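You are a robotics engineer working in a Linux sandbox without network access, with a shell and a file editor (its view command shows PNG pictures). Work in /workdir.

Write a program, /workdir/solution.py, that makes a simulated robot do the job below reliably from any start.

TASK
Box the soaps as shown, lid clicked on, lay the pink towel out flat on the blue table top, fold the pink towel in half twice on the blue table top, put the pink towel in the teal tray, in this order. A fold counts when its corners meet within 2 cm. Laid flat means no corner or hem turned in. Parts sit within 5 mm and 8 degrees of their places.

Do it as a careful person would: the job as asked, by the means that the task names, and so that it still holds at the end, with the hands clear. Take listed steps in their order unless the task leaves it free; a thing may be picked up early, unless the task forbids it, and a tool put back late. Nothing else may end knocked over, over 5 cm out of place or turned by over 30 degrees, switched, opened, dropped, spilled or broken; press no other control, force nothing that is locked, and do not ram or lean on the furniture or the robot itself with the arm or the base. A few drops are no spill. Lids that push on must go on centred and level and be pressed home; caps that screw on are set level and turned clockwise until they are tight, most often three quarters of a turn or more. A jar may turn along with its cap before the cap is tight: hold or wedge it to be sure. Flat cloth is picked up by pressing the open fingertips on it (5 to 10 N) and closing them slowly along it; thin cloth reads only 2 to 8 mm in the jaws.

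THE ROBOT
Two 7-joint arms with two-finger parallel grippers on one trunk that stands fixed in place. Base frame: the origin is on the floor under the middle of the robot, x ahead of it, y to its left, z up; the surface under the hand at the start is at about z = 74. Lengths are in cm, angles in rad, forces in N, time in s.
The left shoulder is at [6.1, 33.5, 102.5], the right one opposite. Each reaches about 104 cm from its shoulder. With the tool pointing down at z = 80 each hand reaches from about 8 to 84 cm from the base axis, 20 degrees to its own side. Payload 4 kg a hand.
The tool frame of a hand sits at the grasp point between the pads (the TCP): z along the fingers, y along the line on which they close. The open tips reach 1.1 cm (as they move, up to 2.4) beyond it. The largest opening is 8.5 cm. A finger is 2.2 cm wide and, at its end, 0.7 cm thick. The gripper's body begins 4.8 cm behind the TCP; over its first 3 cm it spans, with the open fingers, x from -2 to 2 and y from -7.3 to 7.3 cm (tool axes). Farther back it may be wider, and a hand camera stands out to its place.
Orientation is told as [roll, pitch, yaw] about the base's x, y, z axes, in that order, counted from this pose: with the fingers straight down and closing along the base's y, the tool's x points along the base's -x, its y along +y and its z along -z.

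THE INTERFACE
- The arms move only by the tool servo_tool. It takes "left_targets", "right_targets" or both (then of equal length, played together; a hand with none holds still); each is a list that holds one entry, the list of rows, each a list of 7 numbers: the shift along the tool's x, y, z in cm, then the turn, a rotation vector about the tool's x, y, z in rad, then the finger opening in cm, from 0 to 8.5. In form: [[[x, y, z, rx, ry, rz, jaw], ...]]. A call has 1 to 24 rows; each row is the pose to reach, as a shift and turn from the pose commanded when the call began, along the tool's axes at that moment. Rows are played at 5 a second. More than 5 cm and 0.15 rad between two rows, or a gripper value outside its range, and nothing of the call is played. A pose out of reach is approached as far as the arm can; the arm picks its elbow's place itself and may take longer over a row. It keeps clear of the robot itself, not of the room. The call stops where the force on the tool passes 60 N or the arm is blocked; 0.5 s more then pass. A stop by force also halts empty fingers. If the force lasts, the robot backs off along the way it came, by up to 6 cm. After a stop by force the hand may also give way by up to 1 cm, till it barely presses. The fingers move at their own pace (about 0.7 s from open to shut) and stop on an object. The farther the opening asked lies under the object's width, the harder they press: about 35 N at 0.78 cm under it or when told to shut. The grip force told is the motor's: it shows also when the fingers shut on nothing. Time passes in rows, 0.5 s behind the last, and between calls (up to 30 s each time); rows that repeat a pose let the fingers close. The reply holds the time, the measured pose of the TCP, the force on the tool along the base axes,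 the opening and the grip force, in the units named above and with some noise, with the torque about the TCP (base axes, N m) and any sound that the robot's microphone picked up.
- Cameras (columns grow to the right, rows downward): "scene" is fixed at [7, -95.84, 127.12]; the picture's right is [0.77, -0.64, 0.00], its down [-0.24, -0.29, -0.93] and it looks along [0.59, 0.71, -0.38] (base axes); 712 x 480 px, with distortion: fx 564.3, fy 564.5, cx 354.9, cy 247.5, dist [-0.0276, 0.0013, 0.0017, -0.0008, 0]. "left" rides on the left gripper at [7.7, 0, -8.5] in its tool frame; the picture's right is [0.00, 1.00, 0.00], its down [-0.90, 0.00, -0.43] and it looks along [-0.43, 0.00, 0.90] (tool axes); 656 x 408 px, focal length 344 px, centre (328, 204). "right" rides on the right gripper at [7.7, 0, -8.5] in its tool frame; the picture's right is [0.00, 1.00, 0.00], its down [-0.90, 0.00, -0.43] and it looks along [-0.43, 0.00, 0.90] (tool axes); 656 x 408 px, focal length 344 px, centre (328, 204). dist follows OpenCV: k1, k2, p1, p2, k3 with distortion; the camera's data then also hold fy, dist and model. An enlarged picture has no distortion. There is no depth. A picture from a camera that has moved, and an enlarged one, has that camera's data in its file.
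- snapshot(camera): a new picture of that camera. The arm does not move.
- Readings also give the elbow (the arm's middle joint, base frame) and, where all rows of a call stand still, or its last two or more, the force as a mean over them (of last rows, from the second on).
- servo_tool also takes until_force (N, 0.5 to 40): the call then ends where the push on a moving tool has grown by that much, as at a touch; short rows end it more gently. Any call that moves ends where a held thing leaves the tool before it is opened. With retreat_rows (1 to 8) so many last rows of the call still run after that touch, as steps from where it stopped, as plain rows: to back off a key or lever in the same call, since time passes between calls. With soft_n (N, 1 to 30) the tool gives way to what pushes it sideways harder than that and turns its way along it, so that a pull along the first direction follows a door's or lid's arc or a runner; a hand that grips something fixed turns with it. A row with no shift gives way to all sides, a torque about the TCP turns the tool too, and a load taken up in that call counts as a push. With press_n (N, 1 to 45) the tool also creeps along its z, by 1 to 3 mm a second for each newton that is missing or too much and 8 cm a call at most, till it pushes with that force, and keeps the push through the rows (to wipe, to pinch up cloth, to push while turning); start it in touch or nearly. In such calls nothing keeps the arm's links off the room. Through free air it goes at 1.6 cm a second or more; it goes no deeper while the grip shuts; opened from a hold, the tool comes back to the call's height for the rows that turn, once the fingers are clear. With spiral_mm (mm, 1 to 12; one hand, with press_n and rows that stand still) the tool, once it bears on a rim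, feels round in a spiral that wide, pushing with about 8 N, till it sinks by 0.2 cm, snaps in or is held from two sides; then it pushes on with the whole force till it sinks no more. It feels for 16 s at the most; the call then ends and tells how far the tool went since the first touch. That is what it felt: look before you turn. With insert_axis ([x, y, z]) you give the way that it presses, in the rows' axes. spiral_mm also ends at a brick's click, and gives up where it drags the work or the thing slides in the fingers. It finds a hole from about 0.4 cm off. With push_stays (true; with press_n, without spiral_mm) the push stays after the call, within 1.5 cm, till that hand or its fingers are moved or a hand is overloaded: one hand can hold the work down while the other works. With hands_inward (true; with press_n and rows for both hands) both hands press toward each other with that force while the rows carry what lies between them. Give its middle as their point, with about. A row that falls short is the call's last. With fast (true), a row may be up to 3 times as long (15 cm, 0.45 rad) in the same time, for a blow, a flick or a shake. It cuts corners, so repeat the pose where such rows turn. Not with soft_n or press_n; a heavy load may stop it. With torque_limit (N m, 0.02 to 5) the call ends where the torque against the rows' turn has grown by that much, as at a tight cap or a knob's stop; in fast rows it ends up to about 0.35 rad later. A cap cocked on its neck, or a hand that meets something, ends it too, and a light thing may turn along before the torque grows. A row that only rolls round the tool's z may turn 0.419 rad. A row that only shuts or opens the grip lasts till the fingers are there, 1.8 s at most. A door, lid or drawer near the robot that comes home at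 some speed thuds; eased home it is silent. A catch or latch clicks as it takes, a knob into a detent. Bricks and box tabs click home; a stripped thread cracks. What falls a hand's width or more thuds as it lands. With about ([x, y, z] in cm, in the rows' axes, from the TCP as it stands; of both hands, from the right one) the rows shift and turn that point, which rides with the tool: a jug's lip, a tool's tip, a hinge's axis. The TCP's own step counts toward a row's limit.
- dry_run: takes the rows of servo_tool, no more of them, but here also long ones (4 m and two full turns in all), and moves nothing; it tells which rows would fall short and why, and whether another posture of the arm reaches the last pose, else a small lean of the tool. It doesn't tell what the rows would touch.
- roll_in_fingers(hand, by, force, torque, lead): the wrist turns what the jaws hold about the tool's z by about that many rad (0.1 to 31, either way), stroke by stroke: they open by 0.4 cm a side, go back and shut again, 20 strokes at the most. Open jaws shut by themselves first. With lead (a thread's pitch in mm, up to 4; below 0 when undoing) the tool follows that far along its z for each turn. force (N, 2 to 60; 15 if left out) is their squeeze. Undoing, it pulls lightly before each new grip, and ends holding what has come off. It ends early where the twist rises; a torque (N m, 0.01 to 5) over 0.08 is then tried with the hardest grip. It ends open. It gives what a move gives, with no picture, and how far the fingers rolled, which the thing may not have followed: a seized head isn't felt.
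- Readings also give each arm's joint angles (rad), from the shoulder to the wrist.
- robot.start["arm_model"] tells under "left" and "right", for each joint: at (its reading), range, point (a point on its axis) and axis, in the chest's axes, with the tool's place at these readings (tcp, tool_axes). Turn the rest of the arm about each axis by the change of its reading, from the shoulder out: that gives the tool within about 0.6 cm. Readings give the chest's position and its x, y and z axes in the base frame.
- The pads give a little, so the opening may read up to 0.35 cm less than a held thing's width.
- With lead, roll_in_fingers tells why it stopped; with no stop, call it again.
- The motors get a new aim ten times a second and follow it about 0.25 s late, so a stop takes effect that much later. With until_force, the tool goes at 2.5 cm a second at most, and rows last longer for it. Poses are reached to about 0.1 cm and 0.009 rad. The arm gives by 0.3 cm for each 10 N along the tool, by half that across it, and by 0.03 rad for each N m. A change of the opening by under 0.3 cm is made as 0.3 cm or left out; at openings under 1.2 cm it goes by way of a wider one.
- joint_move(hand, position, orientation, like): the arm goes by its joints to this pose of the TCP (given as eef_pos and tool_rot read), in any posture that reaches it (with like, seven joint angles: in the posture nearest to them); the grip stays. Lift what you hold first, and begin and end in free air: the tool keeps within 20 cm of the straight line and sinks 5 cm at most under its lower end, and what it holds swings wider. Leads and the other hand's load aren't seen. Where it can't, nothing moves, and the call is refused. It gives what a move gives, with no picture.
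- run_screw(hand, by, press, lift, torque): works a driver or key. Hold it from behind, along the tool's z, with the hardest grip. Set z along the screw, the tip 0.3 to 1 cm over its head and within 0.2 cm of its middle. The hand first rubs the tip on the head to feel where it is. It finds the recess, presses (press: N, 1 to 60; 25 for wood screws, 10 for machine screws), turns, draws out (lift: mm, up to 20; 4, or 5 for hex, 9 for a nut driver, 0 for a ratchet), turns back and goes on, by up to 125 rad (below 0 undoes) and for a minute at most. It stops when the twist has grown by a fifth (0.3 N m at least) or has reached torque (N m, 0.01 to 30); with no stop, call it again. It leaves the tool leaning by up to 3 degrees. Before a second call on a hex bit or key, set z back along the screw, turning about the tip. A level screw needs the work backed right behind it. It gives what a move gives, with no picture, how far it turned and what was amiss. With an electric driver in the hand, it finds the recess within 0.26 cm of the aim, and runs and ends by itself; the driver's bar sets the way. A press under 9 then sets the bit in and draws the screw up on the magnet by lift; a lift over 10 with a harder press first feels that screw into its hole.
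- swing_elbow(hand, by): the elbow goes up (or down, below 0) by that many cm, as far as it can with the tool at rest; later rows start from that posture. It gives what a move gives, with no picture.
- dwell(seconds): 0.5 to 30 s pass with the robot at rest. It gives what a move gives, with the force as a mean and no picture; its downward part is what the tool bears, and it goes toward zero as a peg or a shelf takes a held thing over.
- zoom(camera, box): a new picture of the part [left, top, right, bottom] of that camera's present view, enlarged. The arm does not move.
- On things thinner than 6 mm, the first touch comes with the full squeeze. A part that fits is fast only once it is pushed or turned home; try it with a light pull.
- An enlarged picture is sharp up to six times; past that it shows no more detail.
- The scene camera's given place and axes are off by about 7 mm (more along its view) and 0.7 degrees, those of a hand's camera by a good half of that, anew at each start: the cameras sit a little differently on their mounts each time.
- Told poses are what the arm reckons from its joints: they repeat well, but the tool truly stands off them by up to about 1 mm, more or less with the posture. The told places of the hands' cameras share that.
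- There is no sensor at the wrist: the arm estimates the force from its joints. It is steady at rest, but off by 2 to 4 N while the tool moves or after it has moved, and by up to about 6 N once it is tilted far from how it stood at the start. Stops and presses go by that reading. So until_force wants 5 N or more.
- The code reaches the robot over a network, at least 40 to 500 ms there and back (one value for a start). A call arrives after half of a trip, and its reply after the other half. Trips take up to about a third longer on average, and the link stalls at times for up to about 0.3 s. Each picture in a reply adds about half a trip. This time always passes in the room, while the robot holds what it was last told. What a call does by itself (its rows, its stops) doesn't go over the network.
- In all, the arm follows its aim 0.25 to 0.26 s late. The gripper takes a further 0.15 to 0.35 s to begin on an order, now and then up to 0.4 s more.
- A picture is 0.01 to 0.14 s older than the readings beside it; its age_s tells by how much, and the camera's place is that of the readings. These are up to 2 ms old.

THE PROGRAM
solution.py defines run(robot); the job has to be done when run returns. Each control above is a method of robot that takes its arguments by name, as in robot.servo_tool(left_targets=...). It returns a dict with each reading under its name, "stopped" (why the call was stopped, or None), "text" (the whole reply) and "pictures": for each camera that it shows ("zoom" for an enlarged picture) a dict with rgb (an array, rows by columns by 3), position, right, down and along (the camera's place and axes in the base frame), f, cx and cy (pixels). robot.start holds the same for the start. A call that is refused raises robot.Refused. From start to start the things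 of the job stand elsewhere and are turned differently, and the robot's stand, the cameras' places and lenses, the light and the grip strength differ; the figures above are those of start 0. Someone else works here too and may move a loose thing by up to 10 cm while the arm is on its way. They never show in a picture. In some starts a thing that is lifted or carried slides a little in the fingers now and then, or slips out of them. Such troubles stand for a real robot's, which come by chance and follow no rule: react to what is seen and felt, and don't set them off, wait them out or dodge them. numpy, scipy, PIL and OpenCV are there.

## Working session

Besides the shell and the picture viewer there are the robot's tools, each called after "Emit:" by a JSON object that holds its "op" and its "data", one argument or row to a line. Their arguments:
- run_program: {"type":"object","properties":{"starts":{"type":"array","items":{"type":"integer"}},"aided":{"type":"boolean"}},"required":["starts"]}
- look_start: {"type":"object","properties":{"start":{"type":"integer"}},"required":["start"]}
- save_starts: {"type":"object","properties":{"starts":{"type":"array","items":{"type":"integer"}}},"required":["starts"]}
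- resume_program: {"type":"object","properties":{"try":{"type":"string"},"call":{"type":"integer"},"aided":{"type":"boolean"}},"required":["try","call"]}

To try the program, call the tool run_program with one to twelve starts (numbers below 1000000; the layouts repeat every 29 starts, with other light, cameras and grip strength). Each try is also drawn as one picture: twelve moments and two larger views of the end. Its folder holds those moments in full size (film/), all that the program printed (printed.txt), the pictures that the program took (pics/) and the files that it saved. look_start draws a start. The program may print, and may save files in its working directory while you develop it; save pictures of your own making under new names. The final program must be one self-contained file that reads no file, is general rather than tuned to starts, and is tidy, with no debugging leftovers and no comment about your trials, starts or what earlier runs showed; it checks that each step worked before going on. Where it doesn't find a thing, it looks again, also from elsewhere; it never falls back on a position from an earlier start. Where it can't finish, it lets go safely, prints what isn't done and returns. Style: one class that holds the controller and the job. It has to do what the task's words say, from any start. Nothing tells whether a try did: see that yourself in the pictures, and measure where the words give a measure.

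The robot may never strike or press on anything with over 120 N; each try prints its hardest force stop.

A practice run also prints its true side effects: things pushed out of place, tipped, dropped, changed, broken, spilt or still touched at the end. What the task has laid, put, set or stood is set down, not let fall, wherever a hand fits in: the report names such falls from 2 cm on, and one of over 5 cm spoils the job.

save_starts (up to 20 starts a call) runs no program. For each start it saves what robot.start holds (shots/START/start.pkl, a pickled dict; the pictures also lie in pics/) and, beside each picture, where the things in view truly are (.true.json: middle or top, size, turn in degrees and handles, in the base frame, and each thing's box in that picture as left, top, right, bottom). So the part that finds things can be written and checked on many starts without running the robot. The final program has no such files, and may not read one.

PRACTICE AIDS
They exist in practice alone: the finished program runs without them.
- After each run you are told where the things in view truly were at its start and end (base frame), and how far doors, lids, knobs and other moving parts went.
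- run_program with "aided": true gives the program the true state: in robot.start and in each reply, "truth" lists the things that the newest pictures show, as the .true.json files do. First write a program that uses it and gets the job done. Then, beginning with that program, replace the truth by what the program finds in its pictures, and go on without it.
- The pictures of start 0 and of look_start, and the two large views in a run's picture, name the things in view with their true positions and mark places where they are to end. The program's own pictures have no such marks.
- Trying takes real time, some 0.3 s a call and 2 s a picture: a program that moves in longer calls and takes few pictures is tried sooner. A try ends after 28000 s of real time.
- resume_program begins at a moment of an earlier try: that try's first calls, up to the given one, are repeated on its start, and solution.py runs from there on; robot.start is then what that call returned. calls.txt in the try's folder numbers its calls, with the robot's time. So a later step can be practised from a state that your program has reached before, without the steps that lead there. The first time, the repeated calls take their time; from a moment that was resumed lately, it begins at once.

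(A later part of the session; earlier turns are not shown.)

View /workdir/tmp/m.png

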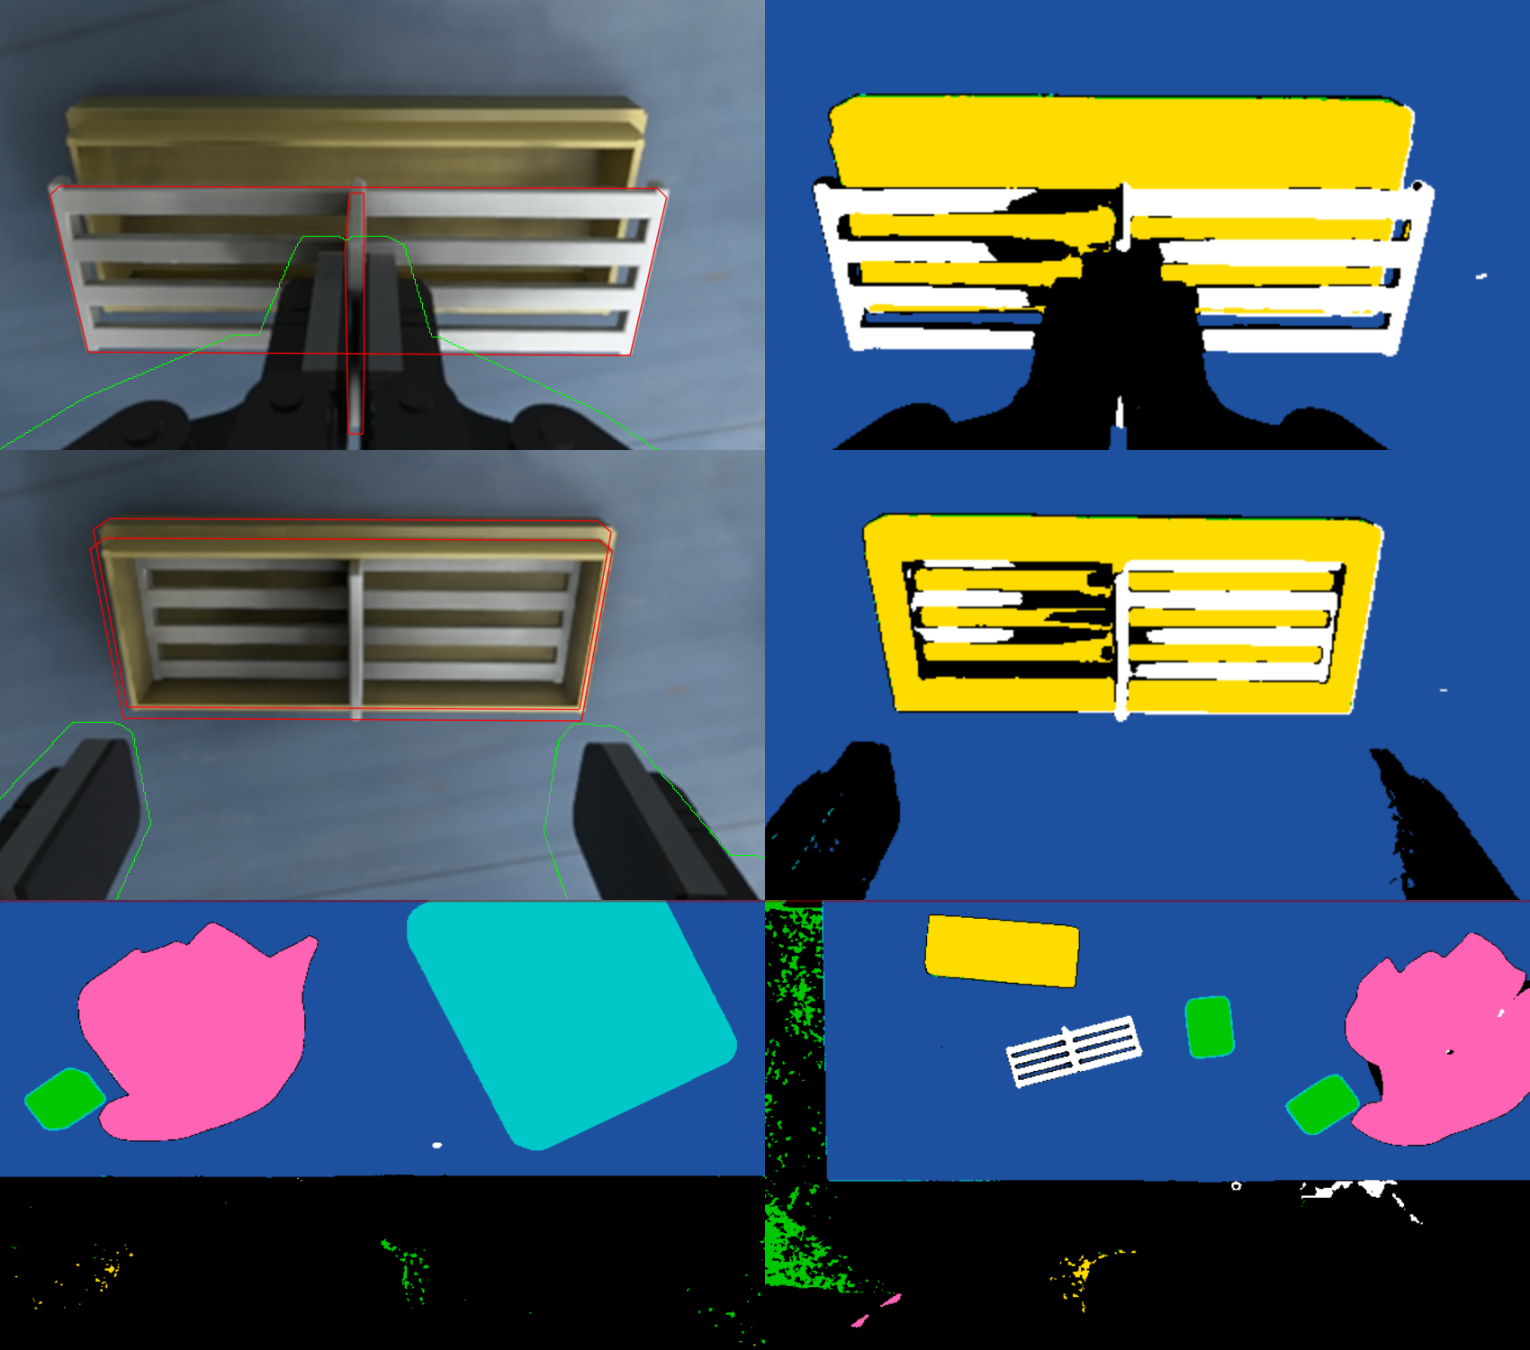

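```bash
cd /workdir; cat mk.sh; wc -l src/*; cat src/a_head.py src/b1_geom.py src/b2_shapes.py src/c_motion.py
```

```text
#!/bin/bash
# mk.sh [dev run file]
cd /workdir
if [ -z "$1" ]; then cat src/*.py > solution.py; else cat src/*.py dev/proxy.py $1 > solution.py; fi
python3 -m py_compile solution.py && wc -l solution.py
   26 src/a_head.py
   40 src/b1_geom.py
   97 src/b2_shapes.py
  171 src/c_motion.py
  201 src/d_vision.py
   80 src/e_survey.py
  316 src/f_soap.py
  931 total
"""Box the soaps, then spread the towel, fold it twice and put it in the tray.

Lengths are in cm, angles in rad, places in the robot's base frame. A hand's pose is
[x, y, z, yaw, lean x, lean y, jaw]: yaw is pi with the camera on the far side, and the
lean is the way the fingers point off the vertical. A thing's place is [x, y, yaw].
"""
import itertools
import math
from types import SimpleNamespace as Record

import cv2
import numpy as np
from scipy import ndimage
from scipy.optimize import least_squares
from scipy.spatial.transform import Rotation

PI = math.pi
HANDS = ("left", "right")
SIDE = {"left": 1.0, "right": -1.0}
POINTING_DOWN = np.diag([-1.0, 1.0, -1.0])
UPRIGHT = (0.0, 0.0)

TABLE = 74.0
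WRIST = 31.0        # from the TCP back to the middle of the wrist
REACH = 71.5        # from the shoulder to the wrist, short of a straight elbow
OPEN = 8.5


def unit(vector):
    vector = np.asarray(vector, float)
    return vector / max(np.linalg.norm(vector), 1e-9)


def heading(angle):
    return np.array([math.cos(angle), math.sin(angle)])


def bearing(vector):
    return math.atan2(vector[1], vector[0])


def leftward(vector):
    return np.array([-vector[1], vector[0]])


def nearest(angle, reference, period=2 * PI):
    """The angle, changed by whole periods to lie nearest to the reference."""
    return (angle - reference + period / 2) % period - period / 2 + reference


def turn(*vector):
    return Rotation.from_rotvec(vector).as_matrix()


def tool_axes(yaw, lean=UPRIGHT):
    return turn(lean[1], -lean[0], 0) @ turn(0, 0, yaw) @ POINTING_DOWN


def yaw_and_lean(axes):
    lean = unit(axes[:2, 2]) * math.acos(min(1.0, -axes[2, 2]))
    return bearing((turn(lean[1], -lean[0], 0).T @ axes @ POINTING_DOWN)[:2, 0]), lean


def largest(mask):
    labels = ndimage.label(mask)[0]
    return labels == np.bincount(labels[mask]).argmax() if mask.any() else mask


def frame(position, axes):
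    matrix = np.eye(4)
    matrix[:3, :3], matrix[:3, 3] = axes, position
    return matrix


def lying(point, yaw, height=TABLE):
    """The frame of a thing that stands level, with its foot at this height."""
    return frame([point[0], point[1], height], turn(0, 0, yaw))


def nudge(change):
    return frame(change[:3], turn(*change[3:]))


def carry(matrix, points):
    return np.asarray(points, float) @ matrix[:3, :3].T + matrix[:3, 3]


def yaw_of(matrix):
    return bearing(matrix[:2, 0])


def box_distance(box, half, points):
    """From these points to the box with this middle frame; below zero inside it."""
    beyond = abs(carry(np.linalg.inv(box), points)) - half
    return np.linalg.norm(np.maximum(beyond, 0), axis=-1) + np.minimum(beyond.max(axis=-1), 0)


def block(length, width, foot, top, radius=0.0, upright_edges_only=False):
    """Points whose hull is a box with rounded edges."""
    rounding = radius * np.array([1, 1, not upright_edges_only])
    half = np.array([length, width, top - foot]) / 2 - rounding
    bulges = np.array([unit(way) for way in itertools.product((0, 1), repeat=3) if any(way)]) * rounding
    points = [np.array(signs) * (half + bulges) for signs in itertools.product((-1, 1), repeat=3)]
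    return np.unique(np.concatenate(points) + [0, 0, (foot + top) / 2], axis=0)


def tip_length(jaw):
    """How far the fingertips reach beyond the TCP at this opening."""
    return 2.4 - 1.3 * (max(jaw, 0.0) / OPEN) ** 2.3


def fingers(jaw):
    """The pads and the links behind them, as convex pieces in the tool's frame."""
    face, tip = jaw / 2, tip_length(jaw)
    pad = [(1.1, face, tip), (1.1, face + 0.7, tip), (1.1, face, tip - 3.8), (1.1, face + 1.1, tip - 3.8)]
    link = [(1.4, face, tip - 3.5), (1.4, face + 1.4, tip - 3.5), (1.9, face, tip - 4.8),
            (1.4, face + 3.1, tip - 4.8), (1.4, 6.9, -7.0), (1.9, 1.0, -7.0)]
    return [np.concatenate([np.array(piece) * [front, side, 1] for front in (-1, 1)])
            for piece in (pad, link) for side in (-1, 1)]


def kind(colour, size, *pieces):
    return Record(colour=colour, size=np.array(size), pieces=pieces)


KINDS = {
    "dish": kind("yellow", (14.4, 5.8, 2.2), block(14.4, 5.8, 0, 1.2, 0.05), block(13.8, 5.3, 1.2, 2.2)),
    "lid": kind("yellow", (14.4, 5.8, 2.8), block(14.4, 5.8, 0, 2.8, 0.2)),
    "box": kind("yellow", (14.4, 5.8, 4.0), block(14.4, 5.8, 0, 4.0, 0.2)),
    "grid": kind("white", (13.0, 4.4, 2.8), block(13.0, 4.2, 0, 0.45), block(0.3, 4.4, 0.5, 2.8)),
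    "soap": kind("green", (5.8, 4.1, 2.5), block(5.75, 4.05, 0, 2.5, 0.55)),
    "tray": kind("teal", (22.0, 26.0, 3.5), block(21.9, 25.9, 0, 3.5, 1.7, True)),
}
# The leaflet's frame is in the middle of its foot, with x to the back: the card's corners, then its base's.
LEAFLET_HULL = np.array([[x, y, z] for x, z in ((0, 0), (13.5, 26.5), (19.3, 0)) for y in (-21.0, 21.0)])

# The hand behind its fingers, as balls in the tool's frame: x, y, z, radius.
HAND_BALLS = np.array([[0, 0, -10, 4.2], [0, 0, -15, 4.7], [0, 0, -21, 4.7], [0, 0, -28, 5.2], [8.3, 0, -9.7, 2.3],
                       [6, 2.8, -16, 2.4], [6, -2.8, -16, 2.4], [-5, 0, -10.5, 2.4]])
# How each part is held: the tool's yaw on it, the fingertips' height over its foot, and the openings to come
# at it, to hold it and to let it go.
GRIPS = {
    "grid": Record(yaw=PI / 2, tips=1.2, wide=3.0, tight=0.0, loose=2.0),
    "soap": Record(yaw=0.0, tips=0.9, wide=6.4, tight=3.2, loose=5.2),
    "lid": Record(yaw=0.0, tips=1.0, wide=8.2, tight=5.0, loose=7.6),
    "box": Record(yaw=0.0, tips=1.8, wide=8.2, tight=5.0, loose=7.6),
}
# Where the parts' feet sit in the dish's frame.
GRID_SEAT, SOAP_SEATS, LID_SEAT = (0, 0, 0.4), ((3.3, 0, 0.9), (-3.3, 0, 0.9)), (0, 0, 1.2)
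HOVER = 83.5        # of the TCP, for a close look
CARRY = 3.7         # of a carried part's foot over the table

# Hues (degrees) of log(red / green), log(blue / green), once the table top has TABLE_TINT.
TABLE_TINT = np.array([-0.18, 0.0, 0.16])
HUES = {"pink": (-15, 70), "blue": (105, 162), "teal": (162, 203), "green": (203, 257), "yellow": (257, 320)}
SHADED = {"yellow": "green", "green": "teal"}    # upright sides take on the table's blue
CELL = 0.25                                 # of the maps that pictures are turned into
ON_TABLE = np.array([3, 3, 0, 0, 0, 0.5])   # how far a fit may shift and turn a thing, in its own axes
ASKEW = np.array([2, 2, 1.5, 0.2, 0.2, 0.3])
MOUNT_SLACK = np.array([0.4, 0.4, 0.4, 0.007, 0.007, 0.007])
# Mixes of red, green and blue that are near zero on the table top and large on each colour.
CONTRAST = {colour: np.array(mix, np.float32) for colour, mix in {
    "yellow": (0.7, 0.35, -0.8), "green": (0.1, 1.0, -0.92), "teal": (-0.9, 1.1, -0.3), "white": (1.0, 0.3, -0.3)}.items()}


class SoapAndTowelJob:
    def __init__(self, robot):
        self.robot = robot
        self.reading = dict(robot.start)
        self.jaw = {hand: OPEN for hand in HANDS}
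        chest = np.array(robot.start["chest position"])
        self.cast = {}
        self.mount = {hand: np.zeros(6) for hand in HANDS}
        self.sounds = ""
        self.table = self.leaflet = self.dish = self.tray = None
        self.loose, self.seated = [], []
        self.held = self.grip = self.view = None
        self.cloth = np.zeros((0, 2))
        self.shoulder = {hand: chest + [6.1, 33.3 * SIDE[hand], 0] for hand in HANDS}

    # ------------------------------------------------------------------ arms

    def call(self, control, **arguments):
        reply = getattr(self.robot, control)(**arguments)
        self.reading.update(reply)
        return reply

    def position(self, hand):
        return np.array(self.reading[hand + "_eef_pos"], float)

    def axes(self, hand):
        return Rotation.from_euler("xyz", self.reading[hand + "_tool_rot"]).as_matrix() @ POINTING_DOWN

    def tool(self, hand):
        return frame(self.position(hand), self.axes(hand))

    def width(self, hand):
        return self.reading[hand + "_gripper_width"]

    def easy_yaw(self, hand, point):
        """The yaw that leaves the last joint in the middle of its range."""
        return PI + bearing(np.asarray(point[:2]) - self.shoulder[hand][:2])

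    def pose(self, hand):
        position, (yaw, lean) = self.position(hand), yaw_and_lean(self.axes(hand))
        wound = self.easy_yaw(hand, position) - SIDE[hand] * self.reading[hand + "_joint angles"][6]
        return np.array([*position, nearest(yaw, wound), *lean, self.jaw[hand]])

    def reaches(self, hand, point, lean=UPRIGHT):
        wrist = np.asarray(point) - WRIST * tool_axes(0, lean)[:, 2]
        return np.linalg.norm(wrist - self.shoulder[hand]) <= REACH

    def lean_to_reach(self, hand, point):
        """The least outward lean with which the hand gets there."""
        outward = unit((np.asarray(point) - self.shoulder[hand])[:2])
        return next((outward * lean for lean in np.arange(0, 0.9, 0.05) if self.reaches(hand, point, outward * lean)),
                    outward * 0.9)

    def move(self, ways, pace=4.0, rows=1, rest=0, **options):
        """Leads the hands through their waypoints together; tells whether they got to the end.

        A waypoint may give "at" or "by", "yaw", "lean" and "jaw"; the rest stays as it is.
        """
        stops = {hand: [self.pose(hand)] for hand in ways}
        for hand, way in ways.items():
            for waypoint in way:
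                pose = stops[hand][-1].copy()
                pose[:3] = waypoint.get("at", pose[:3] + waypoint.get("by", 0.0))
                if "yaw" in waypoint:
                    pose[3] = nearest(waypoint["yaw"], self.easy_yaw(hand, pose))
                pose[4:6] = waypoint.get("lean", pose[4:6])
                pose[6] = self.jaw[hand] = float(np.clip(waypoint.get("jaw", pose[6]), 0, OPEN))
                stops[hand].append(pose)
        stops = np.array(list(stops.values()))
        track = []
        for start, end in zip(stops.swapaxes(0, 1), stops.swapaxes(0, 1)[1:]):
            change = end - start
            shift = np.linalg.norm(change[:, :3], axis=1).max()
            twist = (abs(change[:, 3]) + np.linalg.norm(change[:, 4:6], axis=1)).max()
            count = max(rows, math.ceil(shift / pace), math.ceil(twist / 0.13))
            track += [start + change * k / count for k in range(1, count + 1)]
        track += [track[-1]] * rest
        for first in range(0, len(track), 24):
            targets = {hand + "_targets": [[self.row(hand, poses[k]) for poses in track[first:first + 24]]]
                       for k, hand in enumerate(ways)}
            reply = self.call("servo_tool", **targets, **options)
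            self.sounds += str(reply.get("heard") or "")
            if reply["stopped"] or any("out of reach" in key for key in reply):
                return False
        return True

    def row(self, hand, pose):
        back = self.axes(hand).T
        twist = Rotation.from_matrix(back @ tool_axes(pose[3], pose[4:6])).as_rotvec()
        shift = back @ (pose[:3] - self.position(hand))
        return [float(value) for value in (*shift, *twist, np.clip(pose[6], 0, OPEN))]

    def go(self, hand, *way, **options):
        return self.move({hand: way}, **options)

    def settle_posture(self, hand, point, yaw=PI, lean=UPRIGHT):
        """Goes to a pose high in free air by the joints, into the posture with the elbow on top."""
        pan = self.easy_yaw(hand, point) - PI
        roll = nearest(yaw, pan + PI) - pan - PI
        like = [-SIDE[hand] * pan, 0.3, 0.0, 1.7, 0.0, 1.1, -SIDE[hand] * roll]
        orientation = Rotation.from_matrix(tool_axes(yaw, lean) @ POINTING_DOWN).as_euler("xyz")
        try:
            self.call("joint_move", hand=hand, position=[float(value) for value in point],
                      orientation=orientation.tolist(), like=[float(value) for value in like])
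        except self.robot.Refused:
            self.go(hand, dict(at=point, yaw=yaw, lean=lean))

    def is_wound_up(self, hand):
        angles = self.reading[hand + "_joint angles"]
        return abs(angles[2]) > 1.5 or abs(angles[4]) > 1.7

    def rise(self, hand, height):
        if self.position(hand)[2] < height - 0.3:
            point = [*self.position(hand)[:2], height]
            lean = self.pose(hand)[4:6]
            self.go(hand, dict(at=point, lean=lean if self.reaches(hand, point, lean) else self.lean_to_reach(hand, point)))

    def stand_by(self, hand):
        """Takes the empty hand out of the way, to its own side."""
        self.rise(hand, 86)
        point = [46, 38 * SIDE[hand], 99]
        self.travel(hand, point, PI, jaw=OPEN)
        if self.is_wound_up(hand):
            self.settle_posture(hand, point)

    # ------------------------------------------------------------------ room to move

    def room(self, points, besides=(), cloth=True):
        """From these points to the nearest thing on the table."""
        points = np.asarray(points, float)
        slope = math.atan2(*LEAFLET_HULL[2, ::2])
        card = self.leaflet @ nudge([0, 0, 0, 0, slope, 0]) @ nudge([6, 0, 14.9, 0, 0, 0])
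        gaps = [box_distance(card, [6, 21, 14.9], points)]
        for thing in self.loose + [self.dish, self.tray]:
            if thing is not None and not any(thing is other for other in besides):
                size = KINDS[thing.kind].size + [0, 0, 1.2 * (thing.kind == "dish")]
                gaps.append(box_distance(thing.frame @ nudge([0, 0, size[2] / 2, 0, 0, 0]), size / 2, points))
        if cloth and len(self.cloth):
            across = np.linalg.norm(points[:, None, :2] - self.cloth, axis=2).min(axis=1)
            gaps.append(np.hypot(across, np.maximum(points[:, 2] - TABLE - 4.5, 0)) - 0.6)
        return np.min(gaps, axis=0)

    def hand_room(self, point, yaw, lean, jaw, **ignored):
        balls = np.vstack([HAND_BALLS, np.pad(np.concatenate(fingers(jaw)), ((0, 0), (0, 1)))])
        tool = frame(point, tool_axes(yaw, lean))
        return (self.room(carry(tool, balls[:, :3]), **ignored) - balls[:, 3]).min()

    def travel(self, hand, point, yaw, lean=UPRIGHT, jaw=None, besides=(), **options):
        """Goes to a pose by the first of a few ways that keeps the hand clear."""
        start = self.pose(hand)
        goal = np.array([*point, nearest(yaw, self.easy_yaw(hand, point)), *lean, start[6] if jaw is None else jaw])
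        inward = [-12, 0, 0, 0, 0, 0, 0]
        ways = [[goal], [np.r_[goal[:3], start[3], goal[4:]], goal], [np.r_[start[:3], goal[3], start[4:]], goal],
                [start + inward, goal], [goal + inward, goal], [start + inward, goal + inward, goal]]

        def room(way):
            poses = np.concatenate([np.linspace(a, b, 9)[1:] for a, b in zip([start] + way, way)])
            return min([self.hand_room(pose[:3], pose[3], pose[4:6], pose[6], besides=besides, cloth=False)
                        for pose in poses[:-1]] + [1.5])

        way = ways[0] if room(ways[0]) >= 1.5 else max(ways, key=room)
        return self.go(hand, *[dict(at=pose[:3], yaw=pose[3], lean=pose[4:6], jaw=pose[6]) for pose in way], **options)

    def overlook(self, hand, point, height=104.0, lean=0.42):
        """A view from above, with this point on the table in the part that the fingers leave free."""
        place = [min(point[0] - (0.27 + lean - 0.42) * (height - 63), self.table.near + 26), point[1], height]
        self.rise(hand, 86)
        self.travel(hand, place, PI, (lean, 0), OPEN)
        return self.look(hand)
```

```bash
cd /workdir; cat src/d_vision.py src/e_survey.py
```

```text
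    # ------------------------------------------------------------------ pictures

    def look(self, hand):
        return self.develop(hand, self.call("snapshot", camera=hand)["pictures"][hand])

    def develop(self, hand, picture):
        """A view: the picture, balanced on the table's colour, with a mask for each colour."""
        rgb = picture["rgb"].astype(np.float32) + 3
        smooth = cv2.GaussianBlur(rgb, (0, 0), 0.9)
        tint = np.log(smooth / smooth[..., 1:2])
        blueness = tint[..., 2] - tint[..., 0]
        table = (blueness > 0.15) & (tint[..., 2] > -0.4 * tint[..., 0] - 0.02) & (tint[..., 0] < -0.04)
        table &= smooth[..., 1] > 45
        if hand not in self.cast:
            self.cast[hand] = np.median(tint[table], axis=0) - TABLE_TINT
        tint -= self.cast[hand]
        hue = (np.degrees(np.arctan2(tint[..., 2], tint[..., 0])) + 30) % 360 - 30
        strength = np.hypot(tint[..., 0], tint[..., 2])
        masks = {colour: (hue > low) & (hue <= high) & (strength > 0.12) & (smooth.max(axis=2) > 32)
                 for colour, (low, high) in HUES.items()}
        level = np.median(smooth[..., 1][masks["blue"]]) if masks["blue"].sum() > 3000 else 100.0
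        masks["white"] = (strength <= 0.12) & (smooth[..., 1] > 1.05 * level)
        view = Record(hand=hand, rgb=rgb * np.exp(-self.cast[hand]).astype(np.float32) / level, masks=masks,
                      told=frame(picture["position"], np.array([picture[k] for k in ("right", "down", "along")]).T),
                      focal=picture["f"], centre=np.array([picture["cx"], picture["cy"]]),
                      hidden=np.zeros(rgb.shape[:2], np.uint8))
        for piece in fingers(self.width(hand)):
            self.hide(view, carry(self.tool(hand), piece), 0.3)
        if self.leaflet is not None:
            self.hide(view, carry(self.leaflet, LEAFLET_HULL), 0.5)
        return view

    def hide(self, view, points, margin):
        """Marks the hull of these points as a part of the view that tells nothing."""
        points = (points[:, None] + margin * np.vstack([np.eye(3), -np.eye(3)])).reshape(-1, 3)
        pixels = np.clip(self.project(view, points), -9000, 9000).astype(np.int32)
        cv2.fillConvexPoly(view.hidden, cv2.convexHull(pixels), 1)

    def camera(self, view):
        return view.told @ nudge(self.mount[view.hand])

    def project(self, view, points):
        camera = self.camera(view)
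        seen = (np.asarray(points, float) - camera[:3, 3]) @ camera[:3, :3]
        return view.centre + view.focal * seen[..., :2] / np.maximum(seen[..., 2:], 0.5)

    def unproject(self, view, pixels, height):
        camera = self.camera(view)
        slopes = (np.asarray(pixels, float) - view.centre) / view.focal
        rays = np.concatenate([slopes, np.ones_like(slopes[..., :1])], axis=-1) @ camera[:3, :3].T
        return camera[:3, 3] + rays * (height - camera[2, 3]) / rays[..., 2:]

    @staticmethod
    def sample(image, pixels, outside=0.0):
        pixels = pixels.astype(np.float32)
        return cv2.remap(image.astype(np.float32), pixels[..., 0], pixels[..., 1], cv2.INTER_LINEAR,
                         borderValue=outside)

    @staticmethod
    def cells(low, high, height):
        x, y = np.meshgrid(np.arange(low[0], high[0], CELL), np.arange(low[1], high[1], CELL), indexing="ij")
        return np.stack([x, y, np.full_like(x, height)], axis=-1)

    def vote(self, views, colours, cells):
        """For each cell: 1 where the views show one of these colours, -1 where another, 0 where none sees it."""
        total, count = 0.0, 0.0
        for view in views:
            pixels = self.project(view, cells)
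            seen = self.sample(view.hidden, pixels, 1.0) < 0.5
            mask = sum((view.masks[colour] for colour in colours), np.zeros(view.hidden.shape, bool))
            total = total + seen * (2 * self.sample(mask, pixels) - 1)
            count = count + seen
        return total / np.maximum(count, 1)

    # ------------------------------------------------------------------ rigid things

    def outline(self, view, thing, reach):
        """Points on the thing's expected outline, and where the picture has that edge near them."""
        model = KINDS[thing.kind]
        hulls = []
        for piece in model.pieces:
            pixels = self.project(view, carry(thing.frame, piece)).astype(np.float32)
            order = cv2.convexHull(pixels, returnPoints=False)[:, 0]
            hulls.append((piece[order], pixels[order]))
        points, normals = [np.zeros((0, 3))], [np.zeros((0, 2))]
        for corners, pixels in hulls:
            for k in range(len(corners)):
                side = pixels[k] - pixels[k - 1]
                count = min(int(np.linalg.norm(side) / 4), 60)
                shares = (np.arange(count)[:, None] + 0.5) / max(count, 1)
                points.append(corners[k - 1] + shares * (corners[k] - corners[k - 1]))
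                normals.append(np.tile(-leftward(unit(side)), (count, 1)))
        points, normals = np.concatenate(points), np.concatenate(normals)
        pixels = self.project(view, carry(thing.frame, points))
        outer = [all(cv2.pointPolygonTest(hull, tuple(map(float, pixel)), False) < 0 for _, hull in hulls)
                 for pixel in pixels + 1.5 * normals]
        points, normals, pixels = points[outer], normals[outer], pixels[outer]
        if not len(points):
            return Record(points=points, normals=normals, pixels=pixels, visible=0, total=1)
        steps = np.arange(-reach - 3, reach + 3.1, 0.5)
        probes = pixels[:, None] + steps[None, :, None] * normals[:, None]
        inside = self.sample(view.masks[model.colour] | view.masks[SHADED.get(model.colour, model.colour)], probes) > 0.5
        hidden = self.sample(view.hidden, probes, 1.0) > 0.2
        leaves = inside[:, :-5] & ~(inside | hidden)[:, 1:-4] & ~(inside | hidden)[:, 5:]
        leaves[:, :5] = False
        last = leaves.shape[1] - 1 - np.argmax(leaves[:, ::-1], axis=1)
        drop = np.maximum(-np.diff(self.sample(view.rgb @ CONTRAST[model.colour], probes), axis=1), 0) ** 2
        drop *= abs(np.arange(drop.shape[1]) - last[:, None]) <= 4
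        offsets = (drop * (steps[:-1] + 0.25)).sum(axis=1) / np.maximum(drop.sum(axis=1), 1e-9)
        found = leaves.any(axis=1)
        return Record(points=points[found], normals=normals[found], total=len(points),
                      pixels=(pixels + offsets[:, None] * normals)[found],
                      visible=int((found | ~hidden[:, len(steps) // 2]).sum()))

    def fit(self, views, things, slack=ON_TABLE, reaches=(10, 5, 3, 2), tolerance=1.5, calibrate=None):
        """Moves the things, and if asked that hand's camera mount, till their outlines lie on the edges.

        Each thing is told which share of its visible outline matches, and which share is visible.
        """
        free = slack > 0
        starts = [thing.frame.copy() for thing in things]
        spread = np.concatenate([np.tile(slack[free], len(things)), MOUNT_SLACK if calibrate else []])
        guess = np.zeros(len(spread))
        if calibrate:
            guess[-6:] = self.mount[calibrate] / MOUNT_SLACK

        def misfit(values):
            changes = values * spread
            for k, thing in enumerate(things):
                change = np.zeros(6)
                change[free] = changes[k * free.sum():(k + 1) * free.sum()]
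                thing.frame = starts[k] @ nudge(change)
            if calibrate:
                self.mount[calibrate] = changes[-6:]
            gaps = [((self.project(view, carry(thing.frame, edge.points)) - edge.pixels) * edge.normals).sum(axis=1)
                    for view, thing, edge in edges]
            return np.concatenate(gaps + [values])

        def soften(squares):
            scale = np.full(len(squares), (reach / 4) ** 2)
            scale[len(squares) - len(spread):] = 1e4
            ratio = 1 + squares / scale
            return np.array([scale * np.log(ratio), 1 / ratio, np.zeros_like(ratio)])

        for reach in reaches:
            edges = [(view, thing, self.outline(view, thing, reach)) for view in views for thing in things]
            guess = least_squares(misfit, guess, loss=soften, max_nfev=12, xtol=1e-3).x
            misfit(guess)
        for thing in things:
            own = [self.outline(view, thing, tolerance) for view in views]
            visible = sum(edge.visible for edge in own)
            thing.match = sum(len(edge.points) for edge in own) / max(visible, 1)
            thing.visible = visible / sum(edge.total for edge in own)

    def spot(self, views, name, count, around=None):
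        """Up to so many things of this kind, on the whole table or around a point, the clearest first."""
        model = KINDS[name]
        low, high = (self.table.near - 3, self.table.right), (self.table.near + 64, self.table.left + 3)
        if around is not None:
            low, high = np.maximum(low, around[:2] - 28), np.minimum(high, around[:2] + 28)
        cells = self.cells(low, high, TABLE + (0.5 if name == "grid" else 0.6 * model.size[2]))
        colours = ("yellow", "white", "green") if name == "dish" else (model.colour,)
        votes = self.vote(views, colours, cells).astype(np.float32)
        if name == "grid":
            votes = cv2.morphologyEx(votes, cv2.MORPH_CLOSE, np.ones((5, 5)))
        span = int((np.hypot(*model.size[:2]) / 2 + 1.5) / CELL)
        offsets = np.mgrid[-span:span + 1, -span:span + 1].transpose(1, 2, 0) * CELL
        yaws, scores = np.arange(0, PI, PI / 24), []
        for yaw in yaws:
            beyond = (abs(offsets @ turn(0, 0, yaw)[:2, :2]) - model.size[:2] / 2).max(axis=-1)
            core, ring = beyond < 0, (beyond > 0.3) & (beyond < 1.3)
            pattern = (core / core.sum() - 0.7 * ring / ring.sum()).astype(np.float32)
            scores.append(cv2.filter2D(votes, -1, pattern, borderType=cv2.BORDER_CONSTANT))
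        best, turned, things = np.max(scores, axis=0), np.argmax(scores, axis=0), []
        for _ in range(count + 3):
            peak = np.unravel_index(np.argmax(best), best.shape)
            if best[peak] < 0.55 or len(things) == count:
                break
            thing = Record(kind=name, frame=lying(cells[peak], yaws[turned[peak]]))
            best[(abs(carry(np.linalg.inv(thing.frame), cells)[..., :2]) < model.size[:2] / 2 + 1.5).all(axis=-1)] = 0
            rivals = [thing] + [Record(kind=name, frame=thing.frame @ nudge([0, 0, 0, 0, 0, PI / 2]))] * (name == "tray")
            for rival in rivals:
                self.fit(views, [rival], reaches=(24, 14, 8, 5) if name == "tray" else (14, 8, 5), tolerance=4)
            thing = max(rivals, key=lambda rival: rival.match)
            if thing.match > 0.4 and (name not in ("dish", "lid") or self.dish_or_lid(views, thing) == name):
                things.append(thing)
        return things

    def dish_or_lid(self, views, thing):
        """From above, the dish shows the lines of its rim, while the lid is smooth."""
        across, along = np.meshgrid(np.linspace(-2.45, 2.45, 50), np.linspace(-5, 5, 30))
        top = np.stack([along, across, np.full_like(along, KINDS[thing.kind].size[2])], axis=-1)
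        steps = []
        for view in views:
            pixels = self.project(view, carry(thing.frame, top))
            rows = (self.sample(view.hidden, pixels, 1.0) < 0.5).all(axis=1)
            if rows.sum() >= 10:
                profile = np.log(self.sample(view.rgb[..., 1], pixels[rows])).mean(axis=0)
                steps.append(abs(profile[4:] - 2 * profile[2:-2] + profile[:-4]).max())
        return None if not steps else "dish" if np.percentile(steps, 30) > 0.12 else "lid"

    # ------------------------------------------------------------------ survey

    def survey(self):
        """Finds everything on the table, and from the same views how the cameras truly sit on the hands."""
        stations = [((37, 24, 104), PI, 0.42), ((50, 29, 102), 1.5 * PI, 0), ((50, 21, 102), 0.5 * PI, 0),
                    ((60, 24, 107), PI, 0.55)]
        views = {hand: [] for hand in HANDS}
        self.leaflet = None
        for number, ((x, y, z), yaw, lean) in enumerate(stations):
            ways = {hand: [dict(at=[x, y * SIDE[hand], z], yaw=yaw * SIDE[hand], lean=(lean, 0), jaw=OPEN)]
                    for hand in HANDS}
            if number == 0:
                for hand in HANDS:
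                    self.settle_posture(hand, [44, 26 * SIDE[hand], 104])
            self.move(ways)
            for hand in HANDS:
                views[hand].append(self.look(hand))
        self.study(views["left"], views["right"])

    def study(self, left, right):
        self.find_table(left + right)
        far = [Record(**dict(vars(view), hidden=view.hidden.copy())) for view in (left[-1], right[-1])]
        self.find_leaflet(far)
        for view in left + right:
            self.hide(view, carry(self.leaflet, LEAFLET_HULL), 0.8)
        self.find_parts(left)
        trays = self.spot(right, "tray", 1)
        if self.dish is None or not trays:
            raise RuntimeError("the soap dish or the tray is not to be seen")
        self.tray = trays[0]
        self.fit(left, self.loose + [self.dish], reaches=(14, 10, 6, 3, 2), calibrate="left")
        self.fit(right, trays, reaches=(14, 10, 6, 3, 2), calibrate="right")
        self.find_table(left + right)
        self.find_leaflet(far)
        self.map_cloth(left + right)

    def find_table(self, views):
        cells = self.cells((15, -85), (70, 85), TABLE)
        top = largest(ndimage.binary_opening(self.vote(views, ["blue"], cells) > 0.2, iterations=2))
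        if not top.any():
            raise RuntimeError("the blue table top is not to be seen")
        x, y = np.where(top, cells[..., 0], np.nan), np.where(top, cells[..., 1], np.nan)
        rows, columns = top.any(axis=1), top.any(axis=0)
        self.table = Record(near=np.percentile(np.nanmin(x[:, columns], axis=0), 30),
                            left=np.percentile(np.nanmax(y[rows], axis=1), 70),
                            right=np.percentile(np.nanmin(y[rows], axis=1), 30))

    def find_leaflet(self, views):
        """Its foot is the long straight front of the largest white patch."""
        cells = self.cells((self.table.near + 20, self.table.right), (self.table.near + 60, self.table.left), TABLE)
        paper = largest(ndimage.binary_opening(self.vote(views, ["white", "yellow", "green"], cells) > -0.1, iterations=2)
                        & (self.vote(views, [], cells) < 0))
        first, columns = paper.argmax(axis=0), np.arange(paper.shape[1])
        margin = ndimage.binary_dilation(self.vote(views, ["white"], cells) > -0.1, iterations=1)
        front = cells[first, columns, :2][paper.any(axis=0) & margin[first, columns]]
        if len(front) < 60:
            raise RuntimeError("the leaflet is not to be seen")
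        lines = [(yaw, abs((front - point) @ heading(yaw)) < 0.6)
                 for yaw in np.arange(-0.6, 0.6, 0.015) for point in front[::8]]
        yaw, on_line = max(lines, key=lambda line: line[1].sum())
        self.leaflet = lying(front[on_line][[0, -1]].mean(axis=0), yaw)

    def find_parts(self, views):
        """Notes the dish and the parts that do not sit in it."""
        self.dish = next(iter(self.spot(views, "dish", 1)), self.dish)
        parts = [part for name, count in (("grid", 1), ("soap", 2), ("lid", 1)) for part in self.spot(views, name, count)]
        self.loose = [part for part in parts if self.dish is None or not any(
            part.kind == name and np.linalg.norm(carry(self.dish.frame, seat)[:2] - part.frame[:2, 3]) < 2
            for name, seat in self.seated)]

    def map_cloth(self, views):
        cells = self.cells((self.table.near, self.table.right), (self.table.near + 55, self.table.left), TABLE + 1.5)[::4, ::4]
        self.cloth = cells[self.vote(views, ["pink"], cells) > 0.1, :2]

    def look_round(self):
        """Looks for the parts anew, from above."""
        views = [self.overlook("left", (self.table.near + 14, 28)),
                 self.overlook("left", (self.table.near + 42, 22), 107, 0.55)]
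        self.find_parts(views)
```

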